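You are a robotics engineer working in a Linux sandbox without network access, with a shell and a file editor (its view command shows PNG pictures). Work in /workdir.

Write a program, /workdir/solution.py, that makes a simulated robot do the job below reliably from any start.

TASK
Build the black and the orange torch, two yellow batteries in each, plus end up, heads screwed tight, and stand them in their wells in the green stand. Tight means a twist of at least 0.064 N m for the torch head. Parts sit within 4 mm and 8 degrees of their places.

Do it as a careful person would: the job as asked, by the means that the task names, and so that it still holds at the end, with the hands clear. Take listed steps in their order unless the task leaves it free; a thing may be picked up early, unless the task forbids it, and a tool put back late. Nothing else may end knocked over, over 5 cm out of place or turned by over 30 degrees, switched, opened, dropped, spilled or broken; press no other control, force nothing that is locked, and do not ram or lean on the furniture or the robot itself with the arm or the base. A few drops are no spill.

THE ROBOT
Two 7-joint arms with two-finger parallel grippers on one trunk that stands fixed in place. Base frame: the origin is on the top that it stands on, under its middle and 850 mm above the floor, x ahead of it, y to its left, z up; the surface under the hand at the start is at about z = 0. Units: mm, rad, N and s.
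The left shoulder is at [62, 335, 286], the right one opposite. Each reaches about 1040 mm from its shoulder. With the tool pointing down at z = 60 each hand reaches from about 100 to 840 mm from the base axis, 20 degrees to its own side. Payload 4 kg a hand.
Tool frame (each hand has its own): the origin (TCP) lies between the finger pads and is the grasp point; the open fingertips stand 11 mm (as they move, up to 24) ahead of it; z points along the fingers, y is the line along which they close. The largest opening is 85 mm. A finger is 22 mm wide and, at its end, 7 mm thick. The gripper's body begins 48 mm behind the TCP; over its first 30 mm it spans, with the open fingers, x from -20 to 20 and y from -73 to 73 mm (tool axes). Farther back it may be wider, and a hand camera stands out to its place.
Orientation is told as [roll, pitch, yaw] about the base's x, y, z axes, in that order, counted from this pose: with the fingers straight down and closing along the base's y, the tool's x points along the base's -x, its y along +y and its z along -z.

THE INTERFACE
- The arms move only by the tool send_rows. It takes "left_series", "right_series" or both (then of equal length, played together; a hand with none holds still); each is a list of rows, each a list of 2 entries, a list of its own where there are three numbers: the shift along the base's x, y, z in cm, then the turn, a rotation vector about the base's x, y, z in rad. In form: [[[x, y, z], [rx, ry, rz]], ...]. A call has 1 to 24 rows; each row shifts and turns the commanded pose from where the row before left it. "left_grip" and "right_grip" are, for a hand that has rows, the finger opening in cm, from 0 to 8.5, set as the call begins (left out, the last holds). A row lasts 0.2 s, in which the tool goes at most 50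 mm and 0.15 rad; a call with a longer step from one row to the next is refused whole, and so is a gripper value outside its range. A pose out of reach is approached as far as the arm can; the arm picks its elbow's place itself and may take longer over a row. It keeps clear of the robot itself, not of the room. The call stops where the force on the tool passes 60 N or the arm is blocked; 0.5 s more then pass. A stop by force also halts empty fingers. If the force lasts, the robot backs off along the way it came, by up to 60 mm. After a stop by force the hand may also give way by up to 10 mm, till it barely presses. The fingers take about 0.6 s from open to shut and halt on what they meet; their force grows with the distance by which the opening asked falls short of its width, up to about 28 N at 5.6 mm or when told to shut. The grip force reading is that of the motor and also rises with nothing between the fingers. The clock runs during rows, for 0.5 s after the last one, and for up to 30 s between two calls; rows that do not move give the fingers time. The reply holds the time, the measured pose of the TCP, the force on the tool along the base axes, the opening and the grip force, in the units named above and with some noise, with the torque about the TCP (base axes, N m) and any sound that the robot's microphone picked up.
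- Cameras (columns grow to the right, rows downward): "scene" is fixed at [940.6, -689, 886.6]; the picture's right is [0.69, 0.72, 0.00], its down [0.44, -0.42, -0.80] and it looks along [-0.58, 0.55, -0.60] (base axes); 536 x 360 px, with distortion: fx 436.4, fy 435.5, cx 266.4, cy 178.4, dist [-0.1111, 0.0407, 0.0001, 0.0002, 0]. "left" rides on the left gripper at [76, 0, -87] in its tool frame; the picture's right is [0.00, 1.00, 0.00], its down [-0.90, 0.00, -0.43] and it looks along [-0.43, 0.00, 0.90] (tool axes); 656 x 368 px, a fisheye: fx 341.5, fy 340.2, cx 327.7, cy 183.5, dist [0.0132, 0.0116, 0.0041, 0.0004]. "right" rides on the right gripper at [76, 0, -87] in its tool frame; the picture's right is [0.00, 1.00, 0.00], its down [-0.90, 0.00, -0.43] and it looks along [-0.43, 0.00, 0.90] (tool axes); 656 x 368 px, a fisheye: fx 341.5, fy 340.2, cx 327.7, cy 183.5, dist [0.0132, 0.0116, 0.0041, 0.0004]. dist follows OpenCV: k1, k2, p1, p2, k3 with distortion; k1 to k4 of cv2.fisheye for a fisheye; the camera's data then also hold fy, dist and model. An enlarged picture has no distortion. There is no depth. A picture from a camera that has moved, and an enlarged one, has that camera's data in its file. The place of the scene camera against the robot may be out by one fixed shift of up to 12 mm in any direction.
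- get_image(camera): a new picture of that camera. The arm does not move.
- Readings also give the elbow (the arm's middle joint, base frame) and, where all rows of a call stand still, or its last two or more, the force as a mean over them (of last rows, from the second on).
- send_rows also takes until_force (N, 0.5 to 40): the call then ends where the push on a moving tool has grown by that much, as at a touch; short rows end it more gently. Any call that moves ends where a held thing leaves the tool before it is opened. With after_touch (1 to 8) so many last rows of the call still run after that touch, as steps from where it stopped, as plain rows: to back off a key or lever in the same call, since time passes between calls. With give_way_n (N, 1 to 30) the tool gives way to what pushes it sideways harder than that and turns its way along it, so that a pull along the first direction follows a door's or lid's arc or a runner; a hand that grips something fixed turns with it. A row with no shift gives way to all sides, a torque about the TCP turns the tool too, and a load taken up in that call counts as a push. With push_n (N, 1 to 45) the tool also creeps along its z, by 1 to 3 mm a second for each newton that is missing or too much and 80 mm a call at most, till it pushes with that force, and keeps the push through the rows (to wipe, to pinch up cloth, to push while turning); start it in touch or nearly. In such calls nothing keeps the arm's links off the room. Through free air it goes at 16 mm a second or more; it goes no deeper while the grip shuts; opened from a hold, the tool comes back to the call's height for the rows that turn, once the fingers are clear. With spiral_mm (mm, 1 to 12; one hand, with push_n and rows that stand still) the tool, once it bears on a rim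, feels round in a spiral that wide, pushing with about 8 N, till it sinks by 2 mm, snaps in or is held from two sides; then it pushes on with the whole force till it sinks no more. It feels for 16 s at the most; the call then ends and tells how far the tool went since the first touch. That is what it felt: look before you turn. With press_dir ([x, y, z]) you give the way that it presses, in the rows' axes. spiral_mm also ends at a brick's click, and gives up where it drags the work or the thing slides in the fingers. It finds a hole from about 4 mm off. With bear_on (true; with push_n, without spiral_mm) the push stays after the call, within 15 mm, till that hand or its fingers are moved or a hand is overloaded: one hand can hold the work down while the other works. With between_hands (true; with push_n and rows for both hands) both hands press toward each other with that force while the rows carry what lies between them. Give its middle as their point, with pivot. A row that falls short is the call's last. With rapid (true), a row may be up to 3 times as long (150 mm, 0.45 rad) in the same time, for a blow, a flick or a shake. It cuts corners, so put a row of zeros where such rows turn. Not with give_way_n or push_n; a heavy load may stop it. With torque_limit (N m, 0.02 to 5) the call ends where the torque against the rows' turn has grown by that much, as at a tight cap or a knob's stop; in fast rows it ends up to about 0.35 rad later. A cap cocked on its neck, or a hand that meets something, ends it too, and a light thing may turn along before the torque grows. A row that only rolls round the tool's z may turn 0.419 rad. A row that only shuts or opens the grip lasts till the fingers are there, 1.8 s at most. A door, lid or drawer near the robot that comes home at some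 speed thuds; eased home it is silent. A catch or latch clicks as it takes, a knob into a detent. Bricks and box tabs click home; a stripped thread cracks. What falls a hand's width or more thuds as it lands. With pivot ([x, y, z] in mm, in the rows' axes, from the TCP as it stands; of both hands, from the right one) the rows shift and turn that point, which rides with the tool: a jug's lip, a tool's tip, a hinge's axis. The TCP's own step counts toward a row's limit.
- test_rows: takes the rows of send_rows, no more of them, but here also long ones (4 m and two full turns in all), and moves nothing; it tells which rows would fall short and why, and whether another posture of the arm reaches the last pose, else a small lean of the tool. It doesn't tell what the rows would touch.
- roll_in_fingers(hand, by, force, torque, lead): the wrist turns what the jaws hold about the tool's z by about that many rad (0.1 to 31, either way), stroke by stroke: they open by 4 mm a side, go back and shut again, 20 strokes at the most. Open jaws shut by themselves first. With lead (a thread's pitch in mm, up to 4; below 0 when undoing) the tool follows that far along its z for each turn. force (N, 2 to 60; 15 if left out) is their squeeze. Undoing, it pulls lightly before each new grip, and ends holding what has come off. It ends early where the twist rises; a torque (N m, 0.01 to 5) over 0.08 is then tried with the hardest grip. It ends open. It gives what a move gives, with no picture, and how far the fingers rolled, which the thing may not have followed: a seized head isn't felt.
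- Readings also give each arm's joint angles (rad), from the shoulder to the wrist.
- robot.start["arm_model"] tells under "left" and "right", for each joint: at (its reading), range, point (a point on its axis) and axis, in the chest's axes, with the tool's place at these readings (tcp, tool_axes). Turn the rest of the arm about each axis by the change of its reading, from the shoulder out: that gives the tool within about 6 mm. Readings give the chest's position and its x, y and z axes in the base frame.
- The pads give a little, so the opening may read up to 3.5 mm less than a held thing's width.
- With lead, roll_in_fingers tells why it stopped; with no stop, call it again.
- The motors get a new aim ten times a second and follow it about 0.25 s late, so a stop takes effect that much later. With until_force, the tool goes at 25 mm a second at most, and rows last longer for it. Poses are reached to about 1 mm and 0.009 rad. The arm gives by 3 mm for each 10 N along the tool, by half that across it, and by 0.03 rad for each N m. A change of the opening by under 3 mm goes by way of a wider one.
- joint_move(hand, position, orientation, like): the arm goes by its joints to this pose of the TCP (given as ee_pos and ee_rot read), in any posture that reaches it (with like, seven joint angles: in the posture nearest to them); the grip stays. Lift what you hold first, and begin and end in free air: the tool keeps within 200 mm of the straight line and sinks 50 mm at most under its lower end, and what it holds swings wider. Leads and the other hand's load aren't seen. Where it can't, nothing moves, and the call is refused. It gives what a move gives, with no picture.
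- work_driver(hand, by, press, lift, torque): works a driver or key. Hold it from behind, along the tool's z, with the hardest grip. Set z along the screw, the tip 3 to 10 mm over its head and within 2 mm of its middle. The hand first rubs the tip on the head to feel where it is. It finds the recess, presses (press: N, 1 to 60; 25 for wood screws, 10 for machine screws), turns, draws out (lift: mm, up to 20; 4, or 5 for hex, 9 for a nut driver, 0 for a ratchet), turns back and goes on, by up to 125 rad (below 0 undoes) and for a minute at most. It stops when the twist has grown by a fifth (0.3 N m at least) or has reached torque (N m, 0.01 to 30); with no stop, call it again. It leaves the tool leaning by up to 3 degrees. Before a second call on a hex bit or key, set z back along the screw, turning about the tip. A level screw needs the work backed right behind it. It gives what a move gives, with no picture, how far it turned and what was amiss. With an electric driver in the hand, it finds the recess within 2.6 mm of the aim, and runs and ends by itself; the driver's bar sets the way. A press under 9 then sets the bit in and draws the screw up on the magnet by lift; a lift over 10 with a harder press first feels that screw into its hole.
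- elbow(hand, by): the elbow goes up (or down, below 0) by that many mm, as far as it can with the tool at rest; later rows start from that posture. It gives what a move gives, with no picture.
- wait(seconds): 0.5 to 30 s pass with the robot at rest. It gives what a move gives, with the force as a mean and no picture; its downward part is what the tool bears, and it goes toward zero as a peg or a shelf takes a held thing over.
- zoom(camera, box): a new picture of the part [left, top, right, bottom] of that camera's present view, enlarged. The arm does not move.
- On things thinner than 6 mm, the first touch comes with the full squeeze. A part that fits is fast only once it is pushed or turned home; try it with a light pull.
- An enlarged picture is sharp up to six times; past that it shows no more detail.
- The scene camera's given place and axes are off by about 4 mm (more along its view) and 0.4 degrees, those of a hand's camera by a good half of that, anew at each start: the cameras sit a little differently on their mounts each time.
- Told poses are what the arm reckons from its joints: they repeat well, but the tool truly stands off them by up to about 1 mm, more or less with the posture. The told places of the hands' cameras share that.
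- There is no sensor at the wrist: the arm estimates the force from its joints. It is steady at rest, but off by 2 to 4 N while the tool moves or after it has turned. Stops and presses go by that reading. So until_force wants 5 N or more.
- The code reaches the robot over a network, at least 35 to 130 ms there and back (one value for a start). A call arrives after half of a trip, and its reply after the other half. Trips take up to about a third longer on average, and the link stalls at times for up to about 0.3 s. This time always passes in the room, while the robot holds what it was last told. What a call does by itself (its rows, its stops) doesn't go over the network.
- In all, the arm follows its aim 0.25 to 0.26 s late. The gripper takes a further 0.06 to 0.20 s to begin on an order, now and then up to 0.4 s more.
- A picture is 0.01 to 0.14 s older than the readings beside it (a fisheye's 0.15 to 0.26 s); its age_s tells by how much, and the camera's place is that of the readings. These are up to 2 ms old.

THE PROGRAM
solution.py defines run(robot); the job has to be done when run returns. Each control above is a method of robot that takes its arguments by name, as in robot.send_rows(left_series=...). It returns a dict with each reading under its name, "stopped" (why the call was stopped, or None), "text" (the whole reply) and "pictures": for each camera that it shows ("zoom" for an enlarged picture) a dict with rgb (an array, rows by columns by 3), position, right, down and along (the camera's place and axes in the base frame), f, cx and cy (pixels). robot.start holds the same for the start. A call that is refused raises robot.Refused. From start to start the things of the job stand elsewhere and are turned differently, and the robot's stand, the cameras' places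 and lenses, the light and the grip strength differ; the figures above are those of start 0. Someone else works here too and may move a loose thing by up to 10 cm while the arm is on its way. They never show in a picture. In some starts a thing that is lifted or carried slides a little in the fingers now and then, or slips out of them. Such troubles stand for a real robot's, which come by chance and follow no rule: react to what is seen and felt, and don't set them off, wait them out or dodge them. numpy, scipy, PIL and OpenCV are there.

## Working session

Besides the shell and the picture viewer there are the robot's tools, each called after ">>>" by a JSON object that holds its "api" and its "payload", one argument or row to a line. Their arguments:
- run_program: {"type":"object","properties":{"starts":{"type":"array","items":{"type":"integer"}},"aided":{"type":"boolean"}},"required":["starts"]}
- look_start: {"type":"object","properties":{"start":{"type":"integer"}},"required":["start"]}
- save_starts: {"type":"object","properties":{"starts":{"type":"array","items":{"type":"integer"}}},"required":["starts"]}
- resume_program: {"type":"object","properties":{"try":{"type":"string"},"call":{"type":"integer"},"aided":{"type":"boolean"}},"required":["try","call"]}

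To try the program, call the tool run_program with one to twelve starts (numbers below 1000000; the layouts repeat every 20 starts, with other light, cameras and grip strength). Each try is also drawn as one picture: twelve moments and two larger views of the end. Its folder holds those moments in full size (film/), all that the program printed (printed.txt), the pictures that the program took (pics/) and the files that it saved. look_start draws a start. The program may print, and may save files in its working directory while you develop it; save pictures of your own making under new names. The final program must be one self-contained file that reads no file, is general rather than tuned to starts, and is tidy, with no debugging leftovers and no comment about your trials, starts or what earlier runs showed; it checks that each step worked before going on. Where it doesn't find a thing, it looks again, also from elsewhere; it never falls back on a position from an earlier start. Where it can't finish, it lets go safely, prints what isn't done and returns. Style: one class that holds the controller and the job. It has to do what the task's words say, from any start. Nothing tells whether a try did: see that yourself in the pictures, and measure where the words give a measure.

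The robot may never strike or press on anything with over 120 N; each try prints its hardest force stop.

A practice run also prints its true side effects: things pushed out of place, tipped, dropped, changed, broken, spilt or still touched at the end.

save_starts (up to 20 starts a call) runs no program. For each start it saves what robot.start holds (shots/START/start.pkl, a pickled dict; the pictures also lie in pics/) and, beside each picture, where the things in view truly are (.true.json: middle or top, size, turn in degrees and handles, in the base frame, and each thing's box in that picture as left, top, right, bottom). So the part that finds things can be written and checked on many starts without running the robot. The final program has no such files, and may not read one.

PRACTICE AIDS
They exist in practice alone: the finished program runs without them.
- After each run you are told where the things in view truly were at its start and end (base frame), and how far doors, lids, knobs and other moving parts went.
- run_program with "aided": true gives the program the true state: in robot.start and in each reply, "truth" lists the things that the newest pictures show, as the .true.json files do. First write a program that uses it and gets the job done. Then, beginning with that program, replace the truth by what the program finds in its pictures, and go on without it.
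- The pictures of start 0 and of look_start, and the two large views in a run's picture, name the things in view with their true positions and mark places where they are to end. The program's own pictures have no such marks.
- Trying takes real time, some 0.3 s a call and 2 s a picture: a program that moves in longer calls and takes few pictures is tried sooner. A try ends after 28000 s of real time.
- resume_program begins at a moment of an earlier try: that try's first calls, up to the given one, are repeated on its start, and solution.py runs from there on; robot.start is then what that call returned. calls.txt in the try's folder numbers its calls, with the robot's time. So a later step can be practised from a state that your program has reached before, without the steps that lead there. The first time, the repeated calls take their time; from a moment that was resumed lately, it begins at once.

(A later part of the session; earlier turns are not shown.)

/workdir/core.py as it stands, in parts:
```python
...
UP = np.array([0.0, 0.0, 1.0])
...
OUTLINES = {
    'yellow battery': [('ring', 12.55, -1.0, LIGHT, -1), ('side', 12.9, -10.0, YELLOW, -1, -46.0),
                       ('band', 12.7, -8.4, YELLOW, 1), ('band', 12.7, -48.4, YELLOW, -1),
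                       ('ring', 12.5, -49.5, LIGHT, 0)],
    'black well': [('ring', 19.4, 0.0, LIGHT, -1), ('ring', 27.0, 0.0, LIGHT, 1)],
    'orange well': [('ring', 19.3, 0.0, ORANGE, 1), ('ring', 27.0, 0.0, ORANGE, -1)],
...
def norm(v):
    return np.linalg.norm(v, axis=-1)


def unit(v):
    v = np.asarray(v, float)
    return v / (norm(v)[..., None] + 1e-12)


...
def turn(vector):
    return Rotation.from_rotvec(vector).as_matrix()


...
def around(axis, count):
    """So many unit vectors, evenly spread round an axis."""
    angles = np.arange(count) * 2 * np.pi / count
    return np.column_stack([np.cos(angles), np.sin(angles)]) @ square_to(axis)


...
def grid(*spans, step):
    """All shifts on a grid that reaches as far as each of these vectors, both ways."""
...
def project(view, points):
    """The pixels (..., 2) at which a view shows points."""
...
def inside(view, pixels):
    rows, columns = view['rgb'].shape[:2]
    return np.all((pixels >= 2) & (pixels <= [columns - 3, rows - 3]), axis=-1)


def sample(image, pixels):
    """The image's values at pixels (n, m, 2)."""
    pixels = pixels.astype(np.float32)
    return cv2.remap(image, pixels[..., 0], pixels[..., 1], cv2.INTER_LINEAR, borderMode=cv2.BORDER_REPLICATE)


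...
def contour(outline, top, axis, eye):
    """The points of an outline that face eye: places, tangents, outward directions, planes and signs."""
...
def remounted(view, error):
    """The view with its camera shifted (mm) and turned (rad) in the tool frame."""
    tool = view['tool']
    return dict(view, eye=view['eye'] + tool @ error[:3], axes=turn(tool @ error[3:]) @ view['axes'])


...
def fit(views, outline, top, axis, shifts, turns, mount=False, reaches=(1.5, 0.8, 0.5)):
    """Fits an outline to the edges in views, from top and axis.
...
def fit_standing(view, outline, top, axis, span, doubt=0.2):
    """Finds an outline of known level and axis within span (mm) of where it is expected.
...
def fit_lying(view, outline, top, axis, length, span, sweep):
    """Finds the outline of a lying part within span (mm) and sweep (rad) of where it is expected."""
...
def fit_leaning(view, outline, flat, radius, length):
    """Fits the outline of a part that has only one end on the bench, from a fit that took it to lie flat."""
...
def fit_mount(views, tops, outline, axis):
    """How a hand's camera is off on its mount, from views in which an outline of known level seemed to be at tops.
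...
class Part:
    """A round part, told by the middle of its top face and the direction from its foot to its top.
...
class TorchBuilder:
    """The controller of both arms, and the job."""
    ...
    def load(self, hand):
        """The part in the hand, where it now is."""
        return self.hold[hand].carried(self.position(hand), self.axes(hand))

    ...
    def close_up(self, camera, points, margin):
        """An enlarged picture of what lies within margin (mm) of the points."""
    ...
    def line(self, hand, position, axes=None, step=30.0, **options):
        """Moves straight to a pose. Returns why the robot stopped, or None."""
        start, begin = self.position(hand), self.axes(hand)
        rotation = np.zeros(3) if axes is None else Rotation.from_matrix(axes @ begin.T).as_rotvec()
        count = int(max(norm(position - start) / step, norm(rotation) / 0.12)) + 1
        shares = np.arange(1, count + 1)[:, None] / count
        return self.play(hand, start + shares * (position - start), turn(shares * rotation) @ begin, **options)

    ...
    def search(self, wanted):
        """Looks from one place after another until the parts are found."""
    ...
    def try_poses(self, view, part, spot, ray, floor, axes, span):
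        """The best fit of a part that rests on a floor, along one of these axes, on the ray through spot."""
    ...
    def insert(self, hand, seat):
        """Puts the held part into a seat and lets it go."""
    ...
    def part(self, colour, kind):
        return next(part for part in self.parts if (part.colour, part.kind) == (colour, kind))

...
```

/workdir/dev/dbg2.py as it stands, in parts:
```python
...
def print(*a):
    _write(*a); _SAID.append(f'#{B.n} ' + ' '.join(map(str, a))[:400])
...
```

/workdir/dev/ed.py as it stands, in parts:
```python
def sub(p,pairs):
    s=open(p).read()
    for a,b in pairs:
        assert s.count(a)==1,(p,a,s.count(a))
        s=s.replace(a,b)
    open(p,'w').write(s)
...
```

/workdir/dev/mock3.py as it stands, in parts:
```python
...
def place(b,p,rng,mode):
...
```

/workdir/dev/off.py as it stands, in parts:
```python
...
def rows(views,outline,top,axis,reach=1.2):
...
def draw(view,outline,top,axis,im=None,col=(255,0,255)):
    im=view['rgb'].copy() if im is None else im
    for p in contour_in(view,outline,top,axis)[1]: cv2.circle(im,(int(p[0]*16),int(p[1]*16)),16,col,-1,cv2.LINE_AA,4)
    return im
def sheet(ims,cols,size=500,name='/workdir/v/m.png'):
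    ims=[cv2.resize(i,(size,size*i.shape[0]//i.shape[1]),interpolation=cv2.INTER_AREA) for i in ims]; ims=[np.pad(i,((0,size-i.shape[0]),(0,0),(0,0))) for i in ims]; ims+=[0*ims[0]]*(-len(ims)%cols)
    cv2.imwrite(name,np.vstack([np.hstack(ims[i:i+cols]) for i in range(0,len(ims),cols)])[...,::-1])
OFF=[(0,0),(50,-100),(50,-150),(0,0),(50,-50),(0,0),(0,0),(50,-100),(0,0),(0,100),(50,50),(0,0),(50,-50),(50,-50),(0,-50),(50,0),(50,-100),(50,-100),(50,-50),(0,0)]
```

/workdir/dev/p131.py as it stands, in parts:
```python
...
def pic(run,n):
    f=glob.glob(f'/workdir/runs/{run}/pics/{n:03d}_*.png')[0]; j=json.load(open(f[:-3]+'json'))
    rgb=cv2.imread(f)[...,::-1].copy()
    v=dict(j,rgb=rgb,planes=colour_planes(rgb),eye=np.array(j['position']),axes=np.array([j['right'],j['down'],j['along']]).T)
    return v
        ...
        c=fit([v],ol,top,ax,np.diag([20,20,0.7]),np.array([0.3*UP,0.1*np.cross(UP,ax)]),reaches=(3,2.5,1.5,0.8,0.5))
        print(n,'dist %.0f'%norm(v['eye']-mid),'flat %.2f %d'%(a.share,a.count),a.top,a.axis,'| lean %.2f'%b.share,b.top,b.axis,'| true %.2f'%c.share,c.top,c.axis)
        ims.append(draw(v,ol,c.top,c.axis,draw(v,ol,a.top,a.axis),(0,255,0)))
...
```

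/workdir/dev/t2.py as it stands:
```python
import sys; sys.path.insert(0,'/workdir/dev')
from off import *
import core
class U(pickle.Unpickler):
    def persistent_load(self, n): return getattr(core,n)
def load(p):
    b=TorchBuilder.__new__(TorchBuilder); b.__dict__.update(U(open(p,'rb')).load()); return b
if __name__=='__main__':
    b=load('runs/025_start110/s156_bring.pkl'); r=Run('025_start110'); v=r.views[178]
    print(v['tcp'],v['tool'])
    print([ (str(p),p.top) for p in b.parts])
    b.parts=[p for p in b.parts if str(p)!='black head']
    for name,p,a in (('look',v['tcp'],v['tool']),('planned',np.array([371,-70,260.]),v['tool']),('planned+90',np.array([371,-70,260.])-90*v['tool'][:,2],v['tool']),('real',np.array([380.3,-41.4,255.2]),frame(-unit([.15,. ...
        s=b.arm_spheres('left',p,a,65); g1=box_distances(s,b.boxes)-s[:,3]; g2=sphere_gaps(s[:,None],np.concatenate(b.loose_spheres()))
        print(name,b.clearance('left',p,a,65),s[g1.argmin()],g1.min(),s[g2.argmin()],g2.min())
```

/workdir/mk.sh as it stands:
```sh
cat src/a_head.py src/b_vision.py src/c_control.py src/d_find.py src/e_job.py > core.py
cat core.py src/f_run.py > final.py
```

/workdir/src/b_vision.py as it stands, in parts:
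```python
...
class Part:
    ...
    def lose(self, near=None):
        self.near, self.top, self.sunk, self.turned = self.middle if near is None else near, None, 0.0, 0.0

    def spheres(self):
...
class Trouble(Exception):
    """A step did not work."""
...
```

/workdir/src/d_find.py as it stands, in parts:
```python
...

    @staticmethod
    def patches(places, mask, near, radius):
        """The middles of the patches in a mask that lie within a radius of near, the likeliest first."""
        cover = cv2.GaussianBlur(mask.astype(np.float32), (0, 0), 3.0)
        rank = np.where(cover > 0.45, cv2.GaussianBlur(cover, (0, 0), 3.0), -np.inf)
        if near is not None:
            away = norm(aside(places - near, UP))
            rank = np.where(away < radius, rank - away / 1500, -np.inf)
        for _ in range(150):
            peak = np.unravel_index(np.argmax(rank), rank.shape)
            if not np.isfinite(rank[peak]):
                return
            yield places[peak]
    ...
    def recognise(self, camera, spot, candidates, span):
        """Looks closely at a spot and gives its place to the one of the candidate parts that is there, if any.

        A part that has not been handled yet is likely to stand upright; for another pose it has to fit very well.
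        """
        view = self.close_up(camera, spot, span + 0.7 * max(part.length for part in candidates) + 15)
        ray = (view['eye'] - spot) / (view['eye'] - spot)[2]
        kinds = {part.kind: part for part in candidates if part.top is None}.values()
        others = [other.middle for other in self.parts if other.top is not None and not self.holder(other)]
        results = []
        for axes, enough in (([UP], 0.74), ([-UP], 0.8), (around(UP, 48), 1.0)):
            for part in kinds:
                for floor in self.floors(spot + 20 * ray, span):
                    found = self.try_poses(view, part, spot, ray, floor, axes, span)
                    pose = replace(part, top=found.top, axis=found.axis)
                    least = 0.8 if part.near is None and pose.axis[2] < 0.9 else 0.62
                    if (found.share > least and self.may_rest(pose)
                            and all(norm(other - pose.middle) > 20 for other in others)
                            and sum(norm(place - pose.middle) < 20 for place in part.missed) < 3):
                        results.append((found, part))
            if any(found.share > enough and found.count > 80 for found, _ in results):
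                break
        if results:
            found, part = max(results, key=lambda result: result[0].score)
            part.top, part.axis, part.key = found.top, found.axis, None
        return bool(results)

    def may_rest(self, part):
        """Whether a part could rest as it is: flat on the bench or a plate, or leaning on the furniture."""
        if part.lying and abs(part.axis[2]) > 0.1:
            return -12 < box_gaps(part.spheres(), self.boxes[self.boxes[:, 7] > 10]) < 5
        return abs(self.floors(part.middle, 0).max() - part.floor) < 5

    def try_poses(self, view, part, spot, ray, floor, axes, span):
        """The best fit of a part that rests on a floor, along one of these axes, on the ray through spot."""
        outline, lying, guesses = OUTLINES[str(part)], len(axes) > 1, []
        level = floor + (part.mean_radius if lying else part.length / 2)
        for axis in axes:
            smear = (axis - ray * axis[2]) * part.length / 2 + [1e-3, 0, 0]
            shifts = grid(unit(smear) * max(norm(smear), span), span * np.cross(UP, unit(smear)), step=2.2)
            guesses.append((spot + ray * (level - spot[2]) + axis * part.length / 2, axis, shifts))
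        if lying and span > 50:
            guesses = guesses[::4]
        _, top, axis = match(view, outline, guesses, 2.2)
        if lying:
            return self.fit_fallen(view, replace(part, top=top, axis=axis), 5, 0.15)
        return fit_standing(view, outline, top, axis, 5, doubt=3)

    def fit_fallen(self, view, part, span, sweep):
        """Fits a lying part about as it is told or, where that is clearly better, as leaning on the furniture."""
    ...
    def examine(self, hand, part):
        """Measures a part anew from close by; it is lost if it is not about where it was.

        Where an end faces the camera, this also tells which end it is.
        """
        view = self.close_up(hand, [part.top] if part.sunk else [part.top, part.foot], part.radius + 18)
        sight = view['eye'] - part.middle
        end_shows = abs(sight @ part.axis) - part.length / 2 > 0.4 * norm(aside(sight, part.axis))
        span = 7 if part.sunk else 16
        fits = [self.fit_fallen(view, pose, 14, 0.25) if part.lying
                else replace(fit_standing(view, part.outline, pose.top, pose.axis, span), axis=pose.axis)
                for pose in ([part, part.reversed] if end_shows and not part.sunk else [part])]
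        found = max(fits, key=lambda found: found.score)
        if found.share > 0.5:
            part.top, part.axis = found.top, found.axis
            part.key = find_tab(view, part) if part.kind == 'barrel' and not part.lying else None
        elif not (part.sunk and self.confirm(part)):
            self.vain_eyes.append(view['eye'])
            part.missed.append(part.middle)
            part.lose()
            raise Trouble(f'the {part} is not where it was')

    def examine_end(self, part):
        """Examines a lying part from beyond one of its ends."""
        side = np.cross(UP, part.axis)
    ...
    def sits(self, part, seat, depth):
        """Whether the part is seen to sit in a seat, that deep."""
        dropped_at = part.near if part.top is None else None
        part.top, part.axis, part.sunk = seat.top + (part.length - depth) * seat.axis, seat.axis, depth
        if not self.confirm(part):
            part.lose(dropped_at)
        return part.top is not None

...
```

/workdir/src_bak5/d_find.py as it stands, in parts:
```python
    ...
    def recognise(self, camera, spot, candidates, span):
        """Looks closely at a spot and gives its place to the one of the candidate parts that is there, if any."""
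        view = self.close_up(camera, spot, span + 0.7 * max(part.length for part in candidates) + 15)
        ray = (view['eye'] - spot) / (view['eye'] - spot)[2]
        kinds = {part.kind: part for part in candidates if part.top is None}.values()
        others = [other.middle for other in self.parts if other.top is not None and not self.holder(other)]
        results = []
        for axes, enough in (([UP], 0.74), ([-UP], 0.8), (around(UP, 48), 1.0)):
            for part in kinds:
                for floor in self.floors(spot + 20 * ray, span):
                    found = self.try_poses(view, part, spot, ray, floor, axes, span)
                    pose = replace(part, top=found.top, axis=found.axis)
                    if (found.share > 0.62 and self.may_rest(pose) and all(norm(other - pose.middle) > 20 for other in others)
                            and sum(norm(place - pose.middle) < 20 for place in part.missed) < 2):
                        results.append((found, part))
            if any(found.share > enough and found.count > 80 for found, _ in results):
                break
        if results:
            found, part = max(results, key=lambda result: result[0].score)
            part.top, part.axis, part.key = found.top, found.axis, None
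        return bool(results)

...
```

```bash
cd /workdir && cat > dev/s131.py <<'EOF'
import sys; sys.path.insert(0,'/workdir'); sys.path.insert(0,'/workdir/dev')
from p131 import *
from t2 import load
import core, os
class R: start=pickle.load(open('/workdir/shots/131/start.pkl','rb'))
def build():
    b=TorchBuilder(R); o=load('/workdir/runs/026_start123/s148_stand.pkl')
    b.boxes,b.wells,b.tube,b.nest=o.boxes,o.wells,o.tube,o.nest
    def seen(n,hand):
        v=pic('027_start131',n); m=b.camera[hand]
        ax=Rotation.from_matrix(v['axes']).as_matrix(); tool=ax@raw[hand]['axes'].T; tcp=v['eye']-tool@raw[hand]['eye']
        return dict(v,tool=tool,tcp=tcp,opening=85.,eye=tcp+tool@m['eye'],axes=tool@m['axes'])
    raw=dict(b.camera)
    nums=[int(os.path.basename(f)[:3]) for f in sorted(glob.glob('/workdir/runs/027_start131/pics/*_zoom.png'))]
    for hand,name,top,axis,ns in (('right','orange well',b.wells['orange'].top,UP,[n for n in nums if 36<=n<=56]),('left','black rim',b.tube.top+14*b.tube.axis,b.tube.axis,[n for n in nums if 57<=n<=80])):
        views,tops=[],[]
        for n in ns:
            v=seen(n,hand); f=fit_standing(v,OUTLINES[name],top,axis,16,doubt=5)
            if f.share>.4: views.append(v); tops.append(f.top)
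        f=fit_mount(views,tops,OUTLINES[name],axis)
        if __name__=='__main__': print(hand,len(views),f.share,f.top,f.mount)
        b.camera[hand]=remounted(dict(b.camera[hand],tool=np.eye(3)),f.mount)
    b.parts=[Part('yellow','battery',np.array([326,-116,50.])),Part('yellow','battery',np.array([83,-102,50.])),Part('orange','barrel',np.array([205,28,122.])),Part('orange','head',np.array([214,-84,0.]),-UP),Part('black','torch',near=np.array([345,262,330.]))]
    b.parked={'left'}
    return b,seen
if __name__=='__main__':
    b,seen=build()
    o=load('/workdir/runs/026_start123/s148_stand.pkl'); print([(str(p),p.top,p.axis) for p in o.parts]); print(b.wells['orange'].top,b.tube.top)
    class P(pickle.Pickler):
        def persistent_id(self,o): return o.__name__ if o in (Part,Seat,Grasp) and isinstance(o,type) else None
    class P(pickle.Pickler):
        def persistent_id(self,o): return o.__name__ if o is Part or o is Seat or o is Grasp else None
    d={k:v for k,v in b.__dict__.items() if k!='robot'}; d['state']={k:v for k,v in d['state'].items() if k!='pictures'}
    d['camera']={c:{k:x for k,x in v.items() if k!='planes'} for c,v in d['camera'].items()}
    P(open('/workdir/dev/s131.pkl','wb')).dump(d)
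    for n in (196,207,209,212,216,217,231,240): v=seen(n,'right'); print(n,v['tcp'],v['tool'][:,2])
EOF
python3 dev/s131.py; python3 -c "
import json;[print(t) for t in json.load(open('/workdir/shots/131/pics/000_right.true.json'))][:0]" | grep -i "head" | head -4
```

```text
right 5 0.9105022831050228 [ 394.96 -267.52   40.01] [ 2.54  0.05  2.71 -0.   -0.   -0.  ]
left 5 0.7362428842504743 [343.62 264.4  222.11] [ 0.41 -0.58 -3.2  -0.01 -0.   -0.  ]
[('yellow battery', array([  31.07, -136.07,   50.  ]), array([ 0., -0.,  1.])), ('yellow battery', array([115.47, -55.3 ,  50.  ]), array([0., 0., 1.])), ('orange barrel', array([ 297.44, -139.22,  122.  ]), array([-0., -0.,  1.])), ('orange head', array([256.56, -64.41,  30.  ]), array([-0., -0.,  1.])), ('black torch', array([343.2 , 262.07, 242.07]), array([ 0.07, -0.12,  0.99]))]
[ 395.18 -267.01   39.99] [341.12 264.42 208.17]
196 [374.48 247.18 312.4 ] [ 0.19  0.11 -0.97]
207 [374.16 246.49 313.23] [ 0.19  0.12 -0.97]
209 [347.82 242.04 314.61] [ 0.05  0.19 -0.98]
212 [338.31 254.55 316.71] [ 0.13  0.16 -0.98]
216 [364.01 225.04 330.  ] [ 0.13  0.23 -0.97]
217 [363.9 225.  330.1] [ 0.13  0.23 -0.97]
231 [208.11 213.87 297.25] [ 0.03  0.01 -1.  ]
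240 [469.84 190.2  293.01] [-0.    0.37 -0.93]
```

```bash
cd /workdir && sed -i 's/np.array(\[214,-84,0.\]),-UP)/np.array([214,-84,30.]))/' dev/s131.py && python3 dev/s131.py >/dev/null && cat > dev/u131.py <<'EOF'
import sys; sys.path.insert(0,'/workdir/dev')
from s131 import *
b,seen=build(); part=b.parts[-1]; ol=part.outline
head=np.array([487,146,29.]); bar=np.array([433,183,23.]); ax=unit(head-bar); top=head+15*ax; mid=top-71*ax
ims=[]
for n,hand in [(n,'right') for n in (219,220,221,222,226,227,241,242,244,245,246,247)]+[(n,'left') for n in (334,385,396)]:
    v=seen(n,hand)
    r=v['axes']@np.array([(v['rgb'].shape[1]/2-v['cx'])/v['f'],(v['rgb'].shape[0]/2-v['cy'])/v['f'],1]); spot=v['eye']+r*(25-v['eye'][2])/r[2]
    if n<247: spot=mid+(v['eye']-mid)*(25-mid[2])/(v['eye']-mid)[2]
    ray=(v['eye']-spot)/(v['eye']-spot)[2]; out=[]
    for axes in ([UP],[-UP],around(UP,48)):
        f=b.try_poses(v,part,spot,ray,0.,axes,16); out.append(f)
    f=max(out,key=lambda f:f.share)
    print(n,spot,' | '.join('%.2f %d/%d'%(g.share,g.count,len(contour(ol,g.top,g.axis,v['eye'])[0])) for g in out),f.top,f.axis)
    if n<247:
        c=fit([v],ol,out[2].top,out[2].axis,np.diag([20,20,5]),np.array([0.3*UP,0.08*np.cross(UP,ax)]),reaches=(2.5,1.5,0.8,0.5)); print('      free %.2f'%c.share,c.top,c.axis)
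    ims.append(draw(v,ol,f.top,f.axis))
sheet(ims[-6:],3,400)
EOF
python3 dev/u131.py
```

```text
219 [440.54 177.7   25.  ] 0.24 252/252 | 0.32 156/156 | 0.34 270/270 [394.7  218.31  18.9 ] [-0.78  0.63  0.01]
      free 0.33 [393.98 218.31  20.68] [-0.78  0.63  0.02]
220 [440.54 177.7   25.  ] 0.31 252/252 | 0.45 156/156 | 0.39 270/270 [433.07 171.93   0.  ] [ 0.  0. -1.]
      free 0.37 [395.72 217.68  17.29] [-0.78  0.63  0.  ]
221 [440.54 177.7   25.  ] 0.29 250/250 | 0.47 156/156 | 0.41 270/270 [432.82 172.2    0.  ] [ 0.  0. -1.]
      free 0.39 [393.71 218.43  21.67] [-0.78  0.62  0.01]
222 [440.54 177.7   25.  ] 0.30 252/252 | 0.42 156/156 | 0.39 270/270 [432.85 172.16   0.  ] [ 0.  0. -1.]
      free 0.37 [394.01 218.56  21.04] [-0.78  0.63  0.01]
226 [440.54 177.7   25.  ] 0.30 252/252 | 0.42 156/156 | 0.39 270/270 [432.73 172.13   0.  ] [ 0.  0. -1.]
      free 0.39 [394.18 218.73  20.13] [-0.78  0.63  0.  ]
227 [440.54 177.7   25.  ] 0.33 252/252 | 0.46 156/156 | 0.40 270/270 [432.93 172.02   0.  ] [ 0.  0. -1.]
      free 0.41 [394.22 218.77  20.23] [-0.78  0.63  0.  ]
241 [441.32 177.53  25.  ] 0.22 241/241 | 0.33 118/118 | 0.44 187/187 [383.66 214.63  18.61] [-0.81  0.58  0.02]
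      free 0.51 [383.32 214.82  18.09] [-0.81  0.58  0.04]
242 [441.32 177.53  25.  ] 0.34 241/240 | 0.28 120/120 | 0.44 187/186 [383.36 213.61  18.35] [-0.82  0.57  0.03]
      free 0.55 [382.46 213.77  17.67] [-0.82  0.57  0.08]
244 [441.32 177.53  25.  ] 0.29 241/241 | 0.27 120/120 | 0.52 187/186 [383.71 214.04  18.37] [-0.82  0.58  0.03]
      free 0.55 [383.08 214.56  17.99] [-0.81  0.58  0.08]
245 [441.32 177.53  25.  ] 0.33 241/241 | 0.30 120/120 | 0.45 187/186 [383.08 213.51  18.3 ] [-0.82  0.57  0.03]
      free 0.55 [382.41 213.83  17.57] [-0.82  0.57  0.08]
246 [441.32 177.53  25.  ] 0.29 241/240 | 0.25 120/120 | 0.27 188/188 [455.7  177.69 142.  ] [0. 0. 1.]
      free 0.30 [397.9  149.51  21.48] [-0.73 -0.68 -0.  ]
247 [ 78.26 631.34  25.  ] 0.28 267/267 | 0.46 186/186 | 0.39 190/190 [ 90.1  628.57   0.  ] [-0. -0. -1.]
334 [ 43.24 271.56  25.  ] 0.20 268/268 | 0.35 179/179 | 0.46 139/188 [-47.68 174.88  18.88] [-0.7  -0.71  0.  ]
385 [  8.22 181.23  25.  ] 0.28 266/266 | 0.35 129/181 | 0.40 188/188 [-39.04 163.89  18.96] [-0.72 -0.7   0.  ]
396 [-155.56  108.27   25.  ] 0.35 209/271 | 0.36 187/187 | 0.68 190/190 [-129.83   96.61   19.12] [ 1. -0.  0.]
```

View /workdir/v/m.png

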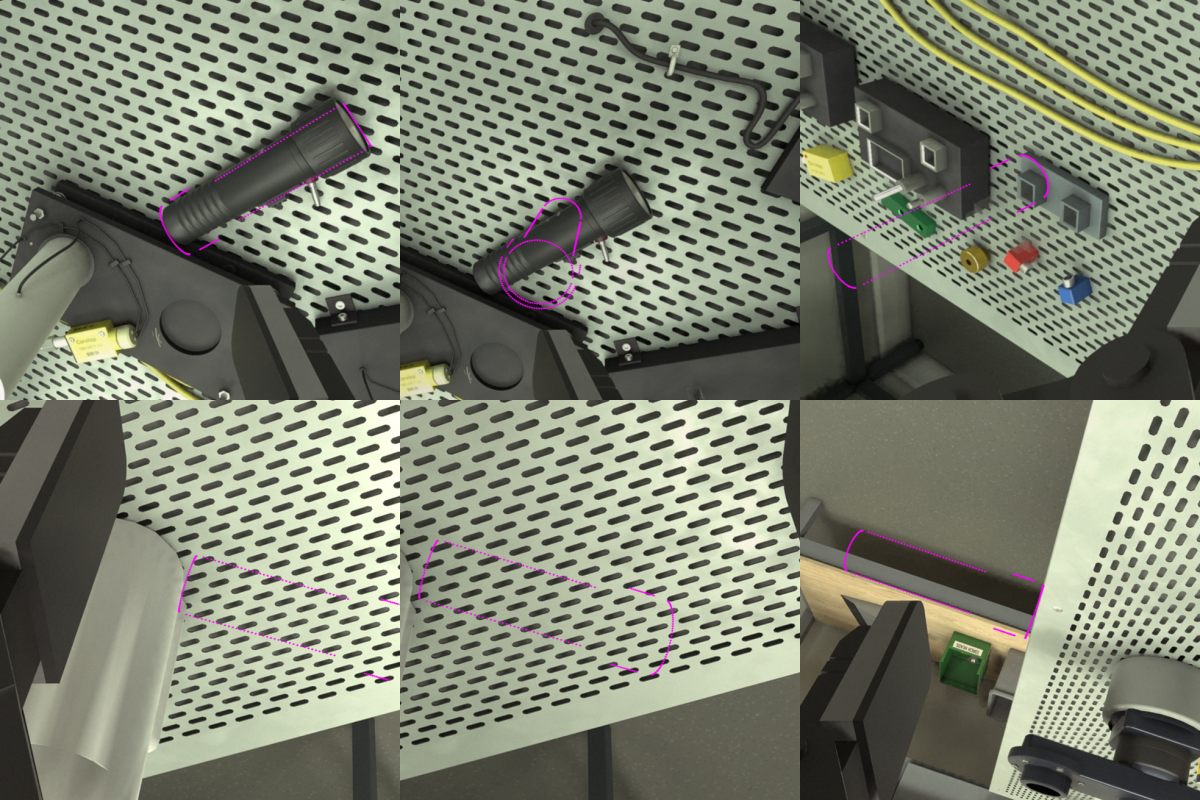

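```bash
cd /workdir && cat > dev/u132.py <<'EOF'
import sys; sys.path.insert(0,'/workdir/dev')
from s131 import *
b,seen=build(); part=b.parts[-1]; ol=part.outline
head=np.array([487,146,29.]); bar=np.array([433,183,23.]); ax=unit(head-bar); top=head+15*ax; mid=top-71*ax
for n in (219,220,221,222,226,227,241,242,244,245,246):
    v=seen(n,'right'); flat=unit(ax*[1,1,0]); ray=(v['eye']-mid)/(v['eye']-mid)[2]; m=mid+ray*(18.9-mid[2])
    a=fit_lying(v,ol,m+71*flat,flat,142,8,0.15)
    c=fit([v],ol,a.top,a.axis,np.diag([20,20,6]),np.array([0.3*UP,0.08*np.cross(UP,ax)]),reaches=(2.5,1.5,0.8,0.5))
    l=fit_leaning(v,ol,a,18.9,142)
    t=fit([v],ol,top,ax,np.diag([3,3,1]),np.array([0.03*UP,0.02*np.cross(UP,ax)]),reaches=(2.5,1.5,0.8,0.5))
    print(n,'flat %.2f'%a.share,a.top,'free %.2f'%c.share,c.top,c.axis[2].round(2),'lean %.2f'%l.share,l.top,l.axis[2].round(2),'true %.2f'%t.share,t.top)
print(rows([v],ol,t.top,t.axis))
# bench outline from the scene picture
v=b.camera['scene']; x,y=np.meshgrid(np.arange(-200.,900,2),np.arange(-950.,1100,2),indexing='ij')
P=np.dstack([x,y,0*x]); im=sample(v['rgb'],project(v,P))*inside(v,project(v,P))[...,None]
for n,h in ((393,'left'),(439,'left'),(217,'right'),(240,'right'),(260,'left')):
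    w=seen(n,h); px=project(w,P); ok=inside(w,px)&(norm(P-w['eye'])<600)&((P[...,0]<0)|(P[...,0]>600)); im=np.where(ok[...,None],sample(w['rgb'],px),im)
im=np.ascontiguousarray(im.astype(np.uint8))
for k in range(-200,900,100): cv2.line(im,(0,(k+200)//2),(1025,(k+200)//2),(255,0,255),1); cv2.putText(im,str(k),(0,(k+200)//2+12),0,.4,(255,255,0))
for k in range(-900,1100,200): cv2.putText(im,str(k),((k+950)//2,545),0,.4,(255,255,0)); cv2.line(im,((k+950)//2,0),((k+950)//2,550),(255,0,255),1)
cv2.imwrite('v/m.png',im[...,::-1])
EOF
python3 dev/u132.py
```

```text
219 flat 0.57 [506.25 135.51  18.93] free 0.60 [506.69 135.04  20.13] 0.09 lean 0.64 [505.07 135.65  23.8 ] 0.12 true 0.54 [500.87 137.7   29.94]
220 flat 0.61 [506.94 134.56  18.65] free 0.66 [507.75 134.08  19.12] 0.09 lean 0.66 [506.85 134.36  21.24] 0.12 true 0.64 [501.49 137.47  29.98]
221 flat 0.59 [506.72 134.62  18.72] free 0.70 [506.25 134.77  22.05] 0.11 lean 0.68 [506.87 134.44  20.97] 0.11 true 0.69 [501.52 137.59  29.98]
222 flat 0.63 [506.99 134.57  18.74] free 0.73 [507.81 134.05  19.2 ] 0.09 lean 0.70 [506.93 134.21  21.36] 0.12 true 0.64 [501.3  137.66  30.29]
226 flat 0.62 [506.92 134.37  18.42] free 0.71 [508.02 134.    18.64] 0.09 lean 0.67 [507.26 134.2   20.49] 0.11 true 0.70 [501.59 137.41  29.84]
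227 flat 0.66 [506.94 134.52  18.65] free 0.73 [508.18 134.12  18.65] 0.08 lean 0.72 [507.42 134.1   20.8 ] 0.13 true 0.70 [501.44 137.6   30.15]
241 flat 0.45 [495.65 137.35  18.89] free 0.55 [499.27 137.79  29.86] 0.03 lean 0.40 [510.52 140.6   68.71] 0.38 true 0.44 [499.01 138.35  30.62]
242 flat 0.62 [499.32 134.4   19.2 ] free 0.63 [499.18 134.42  19.15] -0.04 lean 0.45 [511.79 140.96  73.42] 0.39 true 0.55 [499.37 137.6   31.04]
244 flat 0.54 [499.37 134.52  19.12] free 0.59 [499.55 134.69  20.17] -0.03 lean 0.42 [511.47 140.66  71.19] 0.39 true 0.54 [499.34 137.71  31.04]
245 flat 0.61 [499.12 134.34  19.07] free 0.61 [499.16 134.47  19.65] -0.04 lean 0.46 [511.63 141.32  73.96] 0.4 true 0.57 [499.25 137.68  31.09]
246 flat 0.56 [499.25 134.37  19.07] free 0.61 [499.57 134.64  20.6 ] -0.03 lean 0.47 [511.78 141.13  73.77] 0.4 true 0.54 [499.29 137.8   31.04]
near18.7@-0.1: n0  | ring18.75@-1.2: n0  | end21.2@0.0: n46 +0.00 ±0.24 s0.41 | side21.6@-8.0: n30 +0.00 ±0.24 s0.32 | side16.4@-45.0: n80 +0.48 ±0.73 s0.14 | end16.3@-142.0: n34 +0.97 ±0.48 s0.05
```

View /workdir/v/m.png

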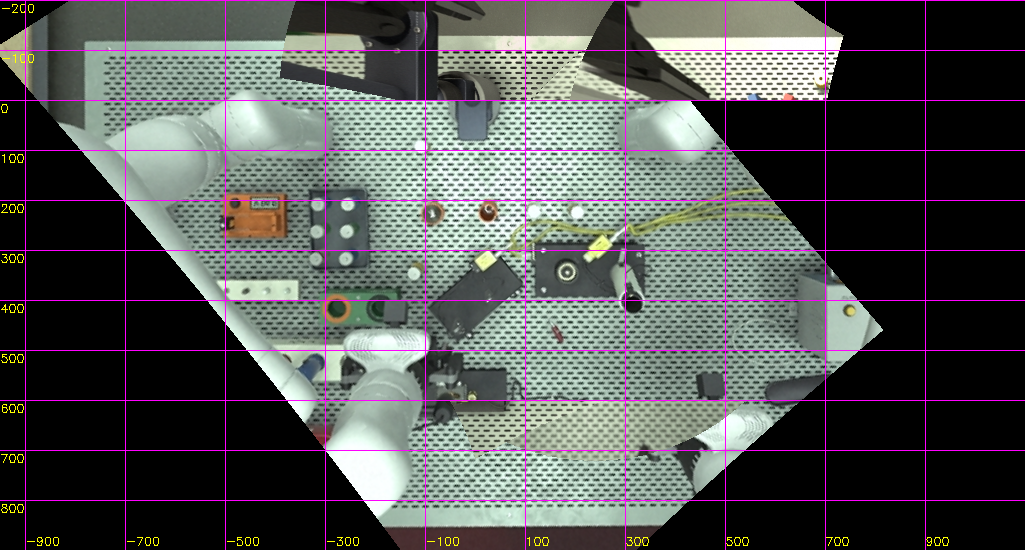

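```bash
cd /workdir && cat > /tmp/e.py <<'EOF'
import sys; sys.path.insert(0,'/workdir/dev')
from ed import *
sub('src/b_vision.py',[("""        self.near, self.top, self.sunk, self.turned = self.middle if near is None else near, None, 0.0, 0.0
""","""        \"\"\"Forgets the part's place. It is to be sought from near on or, failing that, from where it last surely was.\"\"\"
        self.near = next(place for place in (near, self.near, self.middle if self.top is not None else None)
                         if place is not None)
        self.top, self.sunk, self.turned = None, 0.0, 0.0
""")])
EOF
grep -n "top is None while" -A3 src/b_vision.py; sed -n 370,380p src/b_vision.py; cat dev/ed.py; cat lg.sh
```

```text
304:    top is None while its place is not known; it is then sought from `near` on. key is the direction of a
305-    barrel's switch, sunk how deep the part sits in something, turned how far a head has been screwed on, and
306-    missed where a close look did not show the part. vain_axes are the tool's axes in grasps that came to nothing.
307-    """

    @property
    def reversed(self):
        return replace(self, top=self.foot, axis=-self.axis)

    def lose(self, near=None):
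        self.near, self.top, self.sunk, self.turned = self.middle if near is None else near, None, 0.0, 0.0

    def spheres(self):
        first, last = self.radius * 0.7, self.length - self.radius * 0.7
        levels = np.linspace(first, max(first, last), int(1.5 * self.length / self.radius) + 1)
def sub(p,pairs):
    s=open(p).read()
    for a,b in pairs:
        assert s.count(a)==1,(p,a,s.count(a))
        s=s.replace(a,b)
    open(p,'w').write(s)
def cut(p,a,b,new):
    s=open(p).read(); i=s.index(a); j=s.index(b,i); open(p,'w').write(s[:i]+new+s[j:])
# lg.sh run [from] [to] : log without motion lines
f=$(ls -d runs/$1*)/log.txt
[ -f $f ] || f=$(dirname $f)/printed.txt
awk -v a=${2:-0} -v b=${3:-99999} '{ if (substr($1,1,1)=="#") n=substr($1,2)+0; if (n>=a && n<=b) print }' $f
```

```bash
cd /workdir && cat > /tmp/e.py <<'EOF'
import sys; sys.path.insert(0,'/workdir/dev')
from ed import *
sub('src/b_vision.py',[("""        self.near, self.top, self.sunk, self.turned = self.middle if near is None else near, None, 0.0, 0.0
""","""        \"\"\"Forgets the part's place, to seek it from near on or else from where it last surely was.\"\"\"
        if near is not None or self.near is None:
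            self.near = self.middle if near is None else near
        self.top, self.sunk, self.turned = None, 0.0, 0.0
"""),
("""    top is None while its place is not known; it is then sought from `near` on. key is the direction of a
    barrel's switch, sunk how deep the part sits in something, turned how far a head has been screwed on, and
    missed where a close look did not show the part. vain_axes are the tool's axes in grasps that came to nothing.
""","""    top is None while its place is not known; it is then sought from `near` on, until a close look shows it. key is
    the direction of a barrel's switch, sunk how deep the part sits in something, turned how far a head has been
    screwed on, and missed where a close look did not show the part. vain_axes are the tool's axes in grasps that
    came to nothing.
""")])
sub('src/d_find.py',[
('''        """Looks closely at a spot and gives its place to the one of the candidate parts that is there, if any.

        A part that has not been handled yet is likely to stand upright; for another pose it has to fit very well.
        """
        view = self.close_up(camera, spot, span + 0.7 * max(part.length for part in candidates) + 15)
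''','''        """Looks closely at a spot and gives its place to the one of the candidate parts that is there, if any."""
        longest = max(part.length for part in candidates)
        view = self.close_up(camera, spot, span + 0.7 * longest + 15)
'''),
("(around(UP, 48), 1.0)):","(around(UP, 96 if longest > 100 else 48), 1.0)):"),
("""                    least = 0.8 if part.near is None and pose.axis[2] < 0.9 else 0.62
                    if (found.share > least and self.may_rest(pose)
""","""                    if (found.share > self.least_share(pose) and self.may_rest(pose)
"""),
("""    def may_rest(self, part):
""",'''    @staticmethod
    def least_share(part):
        """How well a part has to fit in this pose.

        One that has not been handled yet is likely to stand upright. A long outline seldom fits by chance.
        """
        if part.near is None:
            return 0.62 if part.axis[2] > 0.9 else 0.8
        return 0.52 if part.lying and part.length > 100 else 0.62

    def may_rest(self, part):
'''),
("""        if lying:
            return self.fit_fallen(view, replace(part, top=top, axis=axis), 5, 0.15)
        return fit_standing(view, outline, top, axis, 5, doubt=3)
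""","""        if not lying:
            return fit_standing(view, outline, top, axis, 5, doubt=3)
        pose = replace(part, top=top, axis=axis)
        return max((self.fit_fallen(view, way, 7, 0.15) for way in (pose, pose.reversed)), key=lambda way: way.score)
"""),
("""            raise Trouble(f'the {part} is not where it was')

    def examine_end""","""            raise Trouble(f'the {part} is not where it was')
        part.near = None

    def examine_end"""),
("""        dropped_at = part.near if part.top is None else None
""",""),
("part.lose(dropped_at)","part.lose()"),
])
EOF
python3 /tmp/e.py && sh mk.sh && cat > dev/u133.py <<'EOF'
import sys,time; sys.path.insert(0,'/workdir/dev')
from s131 import *
b,seen=build(); part=b.parts[-1]; ol=part.outline
for n,hand in [(n,'right') for n in (219,220,221,222,223,224,226,227,228,241,242,244,245,246,247)]+[(n,'left') for n in (334,385,396)]:
    v=seen(n,hand)
    r=v['axes']@np.array([(v['rgb'].shape[1]/2-v['cx'])/v['f'],(v['rgb'].shape[0]/2-v['cy'])/v['f'],1]); spot=v['eye']+r*(25-v['eye'][2])/r[2]
    b.close_up=lambda *a: v; part.top=None; t=time.process_time(); fits=[]
    tp=TorchBuilder.try_poses
    def spy(*a): f=tp(b,*a); fits.append(f); return f
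    b.try_poses=spy
    ok=b.recognise(hand,spot,[part],110 if n in (219,241) else 16)
    print(n,spot,ok,part.top,part.axis if ok else '',' '.join('%.2f'%f.share for f in fits),'%.1fs'%(time.process_time()-t))
EOF
python3 dev/u133.py
```

```text
219 [461.45 176.09  25.  ] False None  0.29 0.27 0.33 0.24 0.33 0.34 8.7s
220 [375.36 206.92  25.  ] True [506.96 134.48  18.49] [ 0.83 -0.56  0.02] 0.27 0.25 0.28 0.23 0.63 0.48 9.3s
221 [474.4  125.21  25.  ] False None  0.34 0.33 0.39 4.7s
222 [409.46 190.28  25.  ] True [507.23 134.54  18.6 ] [ 0.83 -0.56  0.02] 0.30 0.34 0.66 4.3s
223 [545.42 628.43  25.  ] True [555.06 715.62  18.68] [-0.13  0.99  0.  ] 0.26 0.34 0.68 5.9s
224 [537.21 659.02  25.  ] False None  0.30 0.35 0.32 5.7s
226 [436.85 147.34  25.  ] False None  0.37 0.45 0.46 4.3s
227 [474.14 158.47  25.  ] True [507.14 134.39  18.53] [ 0.83 -0.56  0.01] 0.37 0.45 0.64 4.3s
228 [506.88 131.97  25.  ] False None  0.33 0.39 0.40 4.6s
241 [363.45 296.59  25.  ] False None  0.27 0.21 0.25 0.24 0.36 0.23 9.4s
242 [448.49 177.09  25.  ] False None  0.34 0.25 0.46 3.9s
244 [523.97 135.84  25.  ] False None  0.23 0.24 0.44 3.9s
245 [414.44 205.32  25.  ] False None  0.34 0.27 0.30 4.0s
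246 [484.71 156.55  25.  ] False None  0.29 0.29 0.33 2.9s
247 [ 78.26 631.34  25.  ] False None  0.28 0.46 0.44 1.9s
334 [ 43.24 271.56  25.  ] False None  0.20 0.35 0.46 1.9s
385 [  8.22 181.23  25.  ] False None  0.28 0.35 0.40 1.9s
396 [-155.56  108.27   25.  ] True [-129.78   96.71   19.11] [ 1. -0.  0.] 0.35 0.36 0.68 2.0s
```

```bash
cd /workdir && cat > dev/u134.py <<'EOF'
import sys,time; sys.path.insert(0,'/workdir/dev')
from s131 import *
b,seen=build(); part=b.parts[-1]; ol=part.outline
ims=[]; m0=core.match
for n,hand in [(n,'right') for n in (221,223,226,242,244,245)]:
    v=seen(n,hand)
    r=v['axes']@np.array([(v['rgb'].shape[1]/2-v['cx'])/v['f'],(v['rgb'].shape[0]/2-v['cy'])/v['f'],1]); spot=v['eye']+r*(25-v['eye'][2])/r[2]
    ray=(v['eye']-spot)/(v['eye']-spot)[2]; got=[]
    def spy(*a): r=m0(*a); got.append(r); return r
    core.match=spy; f=b.try_poses(v,part,spot,ray,0.,around(UP,96),16); core.match=m0
    t=m0(v,ol,[(np.array([502,135,18.9]),turn(a*UP)@unit([.82,-.565,0]),grid([10,0,0],[0,10,0],step=1)) for a in (-.03,0,.03)],2.2)
    print(n,got[0],'true',t,f.share)
    im=draw(v,ol,got[0][1],got[0][2]); draw(v,ol,f.top,f.axis,im,(0,255,0)); cv2.circle(im,tuple(project(v,spot).astype(int)),6,(255,0,0),-1); ims.append(im)
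sheet(ims,3,400)
EOF
python3 dev/u134.py
```

```text
221 (np.float64(55.54110440030495), array([405.67,  57.54,  18.9 ]), array([-0.75, -0.66,  0.  ])) true (np.float64(75.78614213107616), array([505. , 135. ,  18.9]), array([ 0.82, -0.57,  0.  ])) 0.3882978723404255
223 (np.float64(39.63098369736033), array([549.13, 715.88,  18.9 ]), array([-0.2 ,  0.98,  0.  ])) true (-inf, array([502. , 135. ,  18.9]), array([ 0.81, -0.59,  0.  ])) 0.6830601092896175
226 (np.float64(47.72310345258122), array([443.7 , 150.89,  18.9 ]), array([0., 1., 0.])) true (np.float64(76.5989194087074), array([505. , 135. ,  18.9]), array([ 0.82, -0.57,  0.  ])) 0.4631578947368421
242 (np.float64(56.71554145769652), array([389.99, 212.33,  18.9 ]), array([-0.79,  0.61,  0.  ])) true (np.float64(45.13197070350778), array([508. , 128. ,  18.9]), array([ 0.81, -0.59,  0.  ])) 0.45989304812834225
244 (np.float64(59.87333693131012), array([532.41,  72.87,  18.9 ]), array([-0., -1.,  0.])) true (np.float64(45.57044025088126), array([508. , 128. ,  18.9]), array([ 0.81, -0.59,  0.  ])) 0.44148936170212766
245 (np.float64(71.03534843881121), array([391.55, 197.54,  18.9 ]), array([-0.71, -0.71,  0.  ])) true (np.float64(45.49009557329815), array([508. , 128. ,  18.9]), array([ 0.81, -0.59,  0.  ])) 0.30319148936170215
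```

View /workdir/v/m.png

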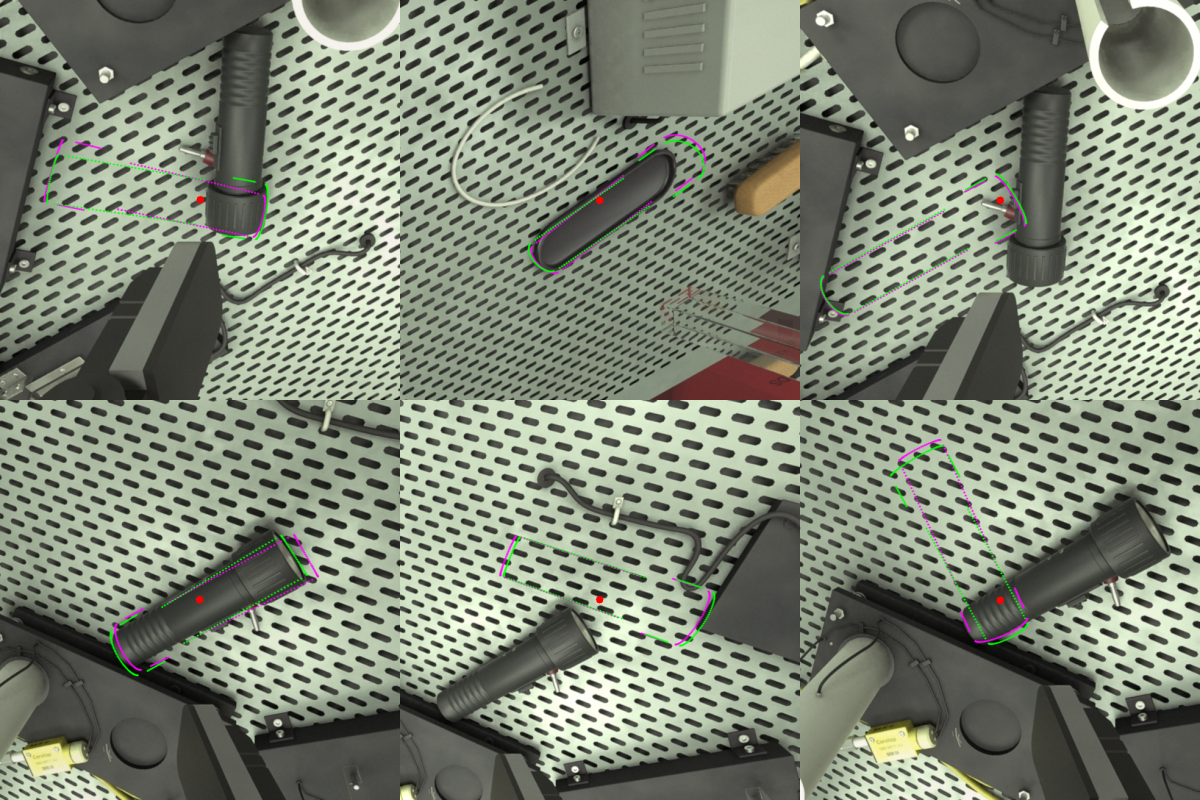

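```bash
cd /workdir && python3 - <<'EOF'
import json,glob,sys,collections,numpy as np
sys.path.insert(0,'dev')
from off import OFF
d=collections.defaultdict(list)
for k in range(20):
    for f in glob.glob(f'shots/{k}/pics/*.true.json'):
        j=json.load(open(f)); j=j if isinstance(j,list) else j.get('things',j)
        for t in j:
            p=t.get('middle') or t.get('top')
            if p is None: continue
            q=(round(p[0]-395-OFF[k][0]),round(p[1]+225-OFF[k][1]),round(p[2]))
            d[(t['name'],q[0]//4*4,q[1]//4*4)].append((k,q,t.get('size'),t.get('turn') or t.get('turn_deg')))
for key,v in sorted(d.items(),key=lambda kv:kv[0][2]):
    if key[2]>520 and 'life' not in key[0]: print(key[0],v[0][1:],len({x[0] for x in v}))
EOF
```

```text
(no output)
```

```bash
cd /workdir && head -c 700 shots/131/pics/000_left.true.json; echo; ls shots | tr '\n' ' '; grep -l "dish" shots/*/pics/*.true.json | head -30 | tr '\n' ' '
```

```text
{"time_s": 0.0, "things": [{"name": "torch barrel", "centre": [338.0, 270.0, 162.0], "size": [33.0, 34.0, 122.0], "yaw": -81.0, "tilt": 8, "foot_top_z": [99.0, 226.0], "box": [250, -47, 306, 4]}, {"name": "long life battery", "centre": [326.0, -116.0, 25.0], "size": [26.0, 26.0, 50.0], "yaw": 35.0, "tilt": 0, "foot_top_z": [0.0, 50.0], "box": [30, 10, 69, 42]}, {"name": "long life battery", "centre": [83.0, -102.0, 25.0], "size": [26.0, 26.0, 50.0], "yaw": -178.0, "tilt": 0, "foot_top_z": [0.0, 50.0], "box": [17, -160, 85, -97]}, {"name": "torch barrel", "centre": [205.0, 28.0, 61.0], "size": [33.0, 34.0, 122.0], "yaw": 143.0, "tilt": 0, "foot_top_z": [0.0, 122.0], "box": [45, -134, 160, -36
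0 1 10 11 12 13 131 14 15 16 17 18 19 2 3 4 5 6 7 8 9 
```

```bash
cd /workdir && python3 - <<'EOF'
import json,glob,sys,collections,pickle,re,numpy as np
sys.path.insert(0,'dev')
from off import OFF
d=collections.defaultdict(list)
def add(k,t):
    p=t['centre']; q=(round(p[0]-395-OFF[k][0]),round(p[1]+225-OFF[k][1]),round(p[2]))
    d[(t['name'],round(q[0]/10),round(q[1]/10))].append((k,q,t.get('size'),t.get('yaw')))
for k in range(20):
    for f in glob.glob(f'shots/{k}/pics/*.true.json'):
        for t in json.load(open(f))['things']:
            if 'centre' in t: add(k,t)
for f in glob.glob('runs/*/views.pkl'):
    try: x=pickle.load(open(f,'rb'))
    except Exception: continue
    k=int(re.search(r'start(\d+)',f).group(1))%20
    for tr in x[1].values():
        for t in (tr if isinstance(tr,list) else tr.get('things',[])):
            if 'centre' in t: add(k,t)
for key,v in sorted(d.items(),key=lambda kv:kv[0][2]):
    if key[2]>60 and 'life' not in key[0] and 'torch' not in key[0]: print(key[0],v[0][1:],len({x[0] for x in v}))
EOF
python3 - <<'EOF'
import sys; sys.path.insert(0,'/workdir/dev')
from s131 import *
b,seen=build()
x,y=np.meshgrid(np.arange(-100.,850,1.5),np.arange(300.,950,1.5),indexing='ij'); P=np.dstack([x,y,0*x+3]); ims=[]
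for n,h in ((217,'right'),(240,'right'),(223,'right')):
    w=seen(n,h); px=project(w,P); im=np.ascontiguousarray(sample(w['rgb'],px)*inside(w,px)[...,None].astype(np.uint8))
    for k in range(-100,850,100): cv2.line(im,(0,int((k+100)/1.5)),(500,int((k+100)/1.5)),(255,0,255),1); cv2.putText(im,str(k),(0,int((k+100)/1.5)+12),0,.4,(255,255,0))
    for k in range(300,950,100): cv2.putText(im,str(k),(int((k-300)/1.5),625),0,.4,(255,255,0)); cv2.line(im,(int((k-300)/1.5),0),(int((k-300)/1.5),640),(255,0,255),1)
    ims.append(im)
cv2.imwrite('/workdir/v/m.png',np.hstack(ims)[...,::-1])
EOF
```

```text
white wire ((87, 794, 2), None, None) 6
acrylic post ((-300, 791, 39), [12.0, 16.0, 61.0], -90.0) 19
receiver head ((-387, 791, 10), [23.0, 16.0, 20.0], 20.0) 1
post holder ((-300, 815, 10), [90.0, 44.0, 20.0], -90.0) 15
acrylic post ((-300, 839, 39), [12.0, 16.0, 61.0], -90.0) 19
sender head ((-391, 852, 10), [23.0, 16.0, 20.0], -110.0) 8
```

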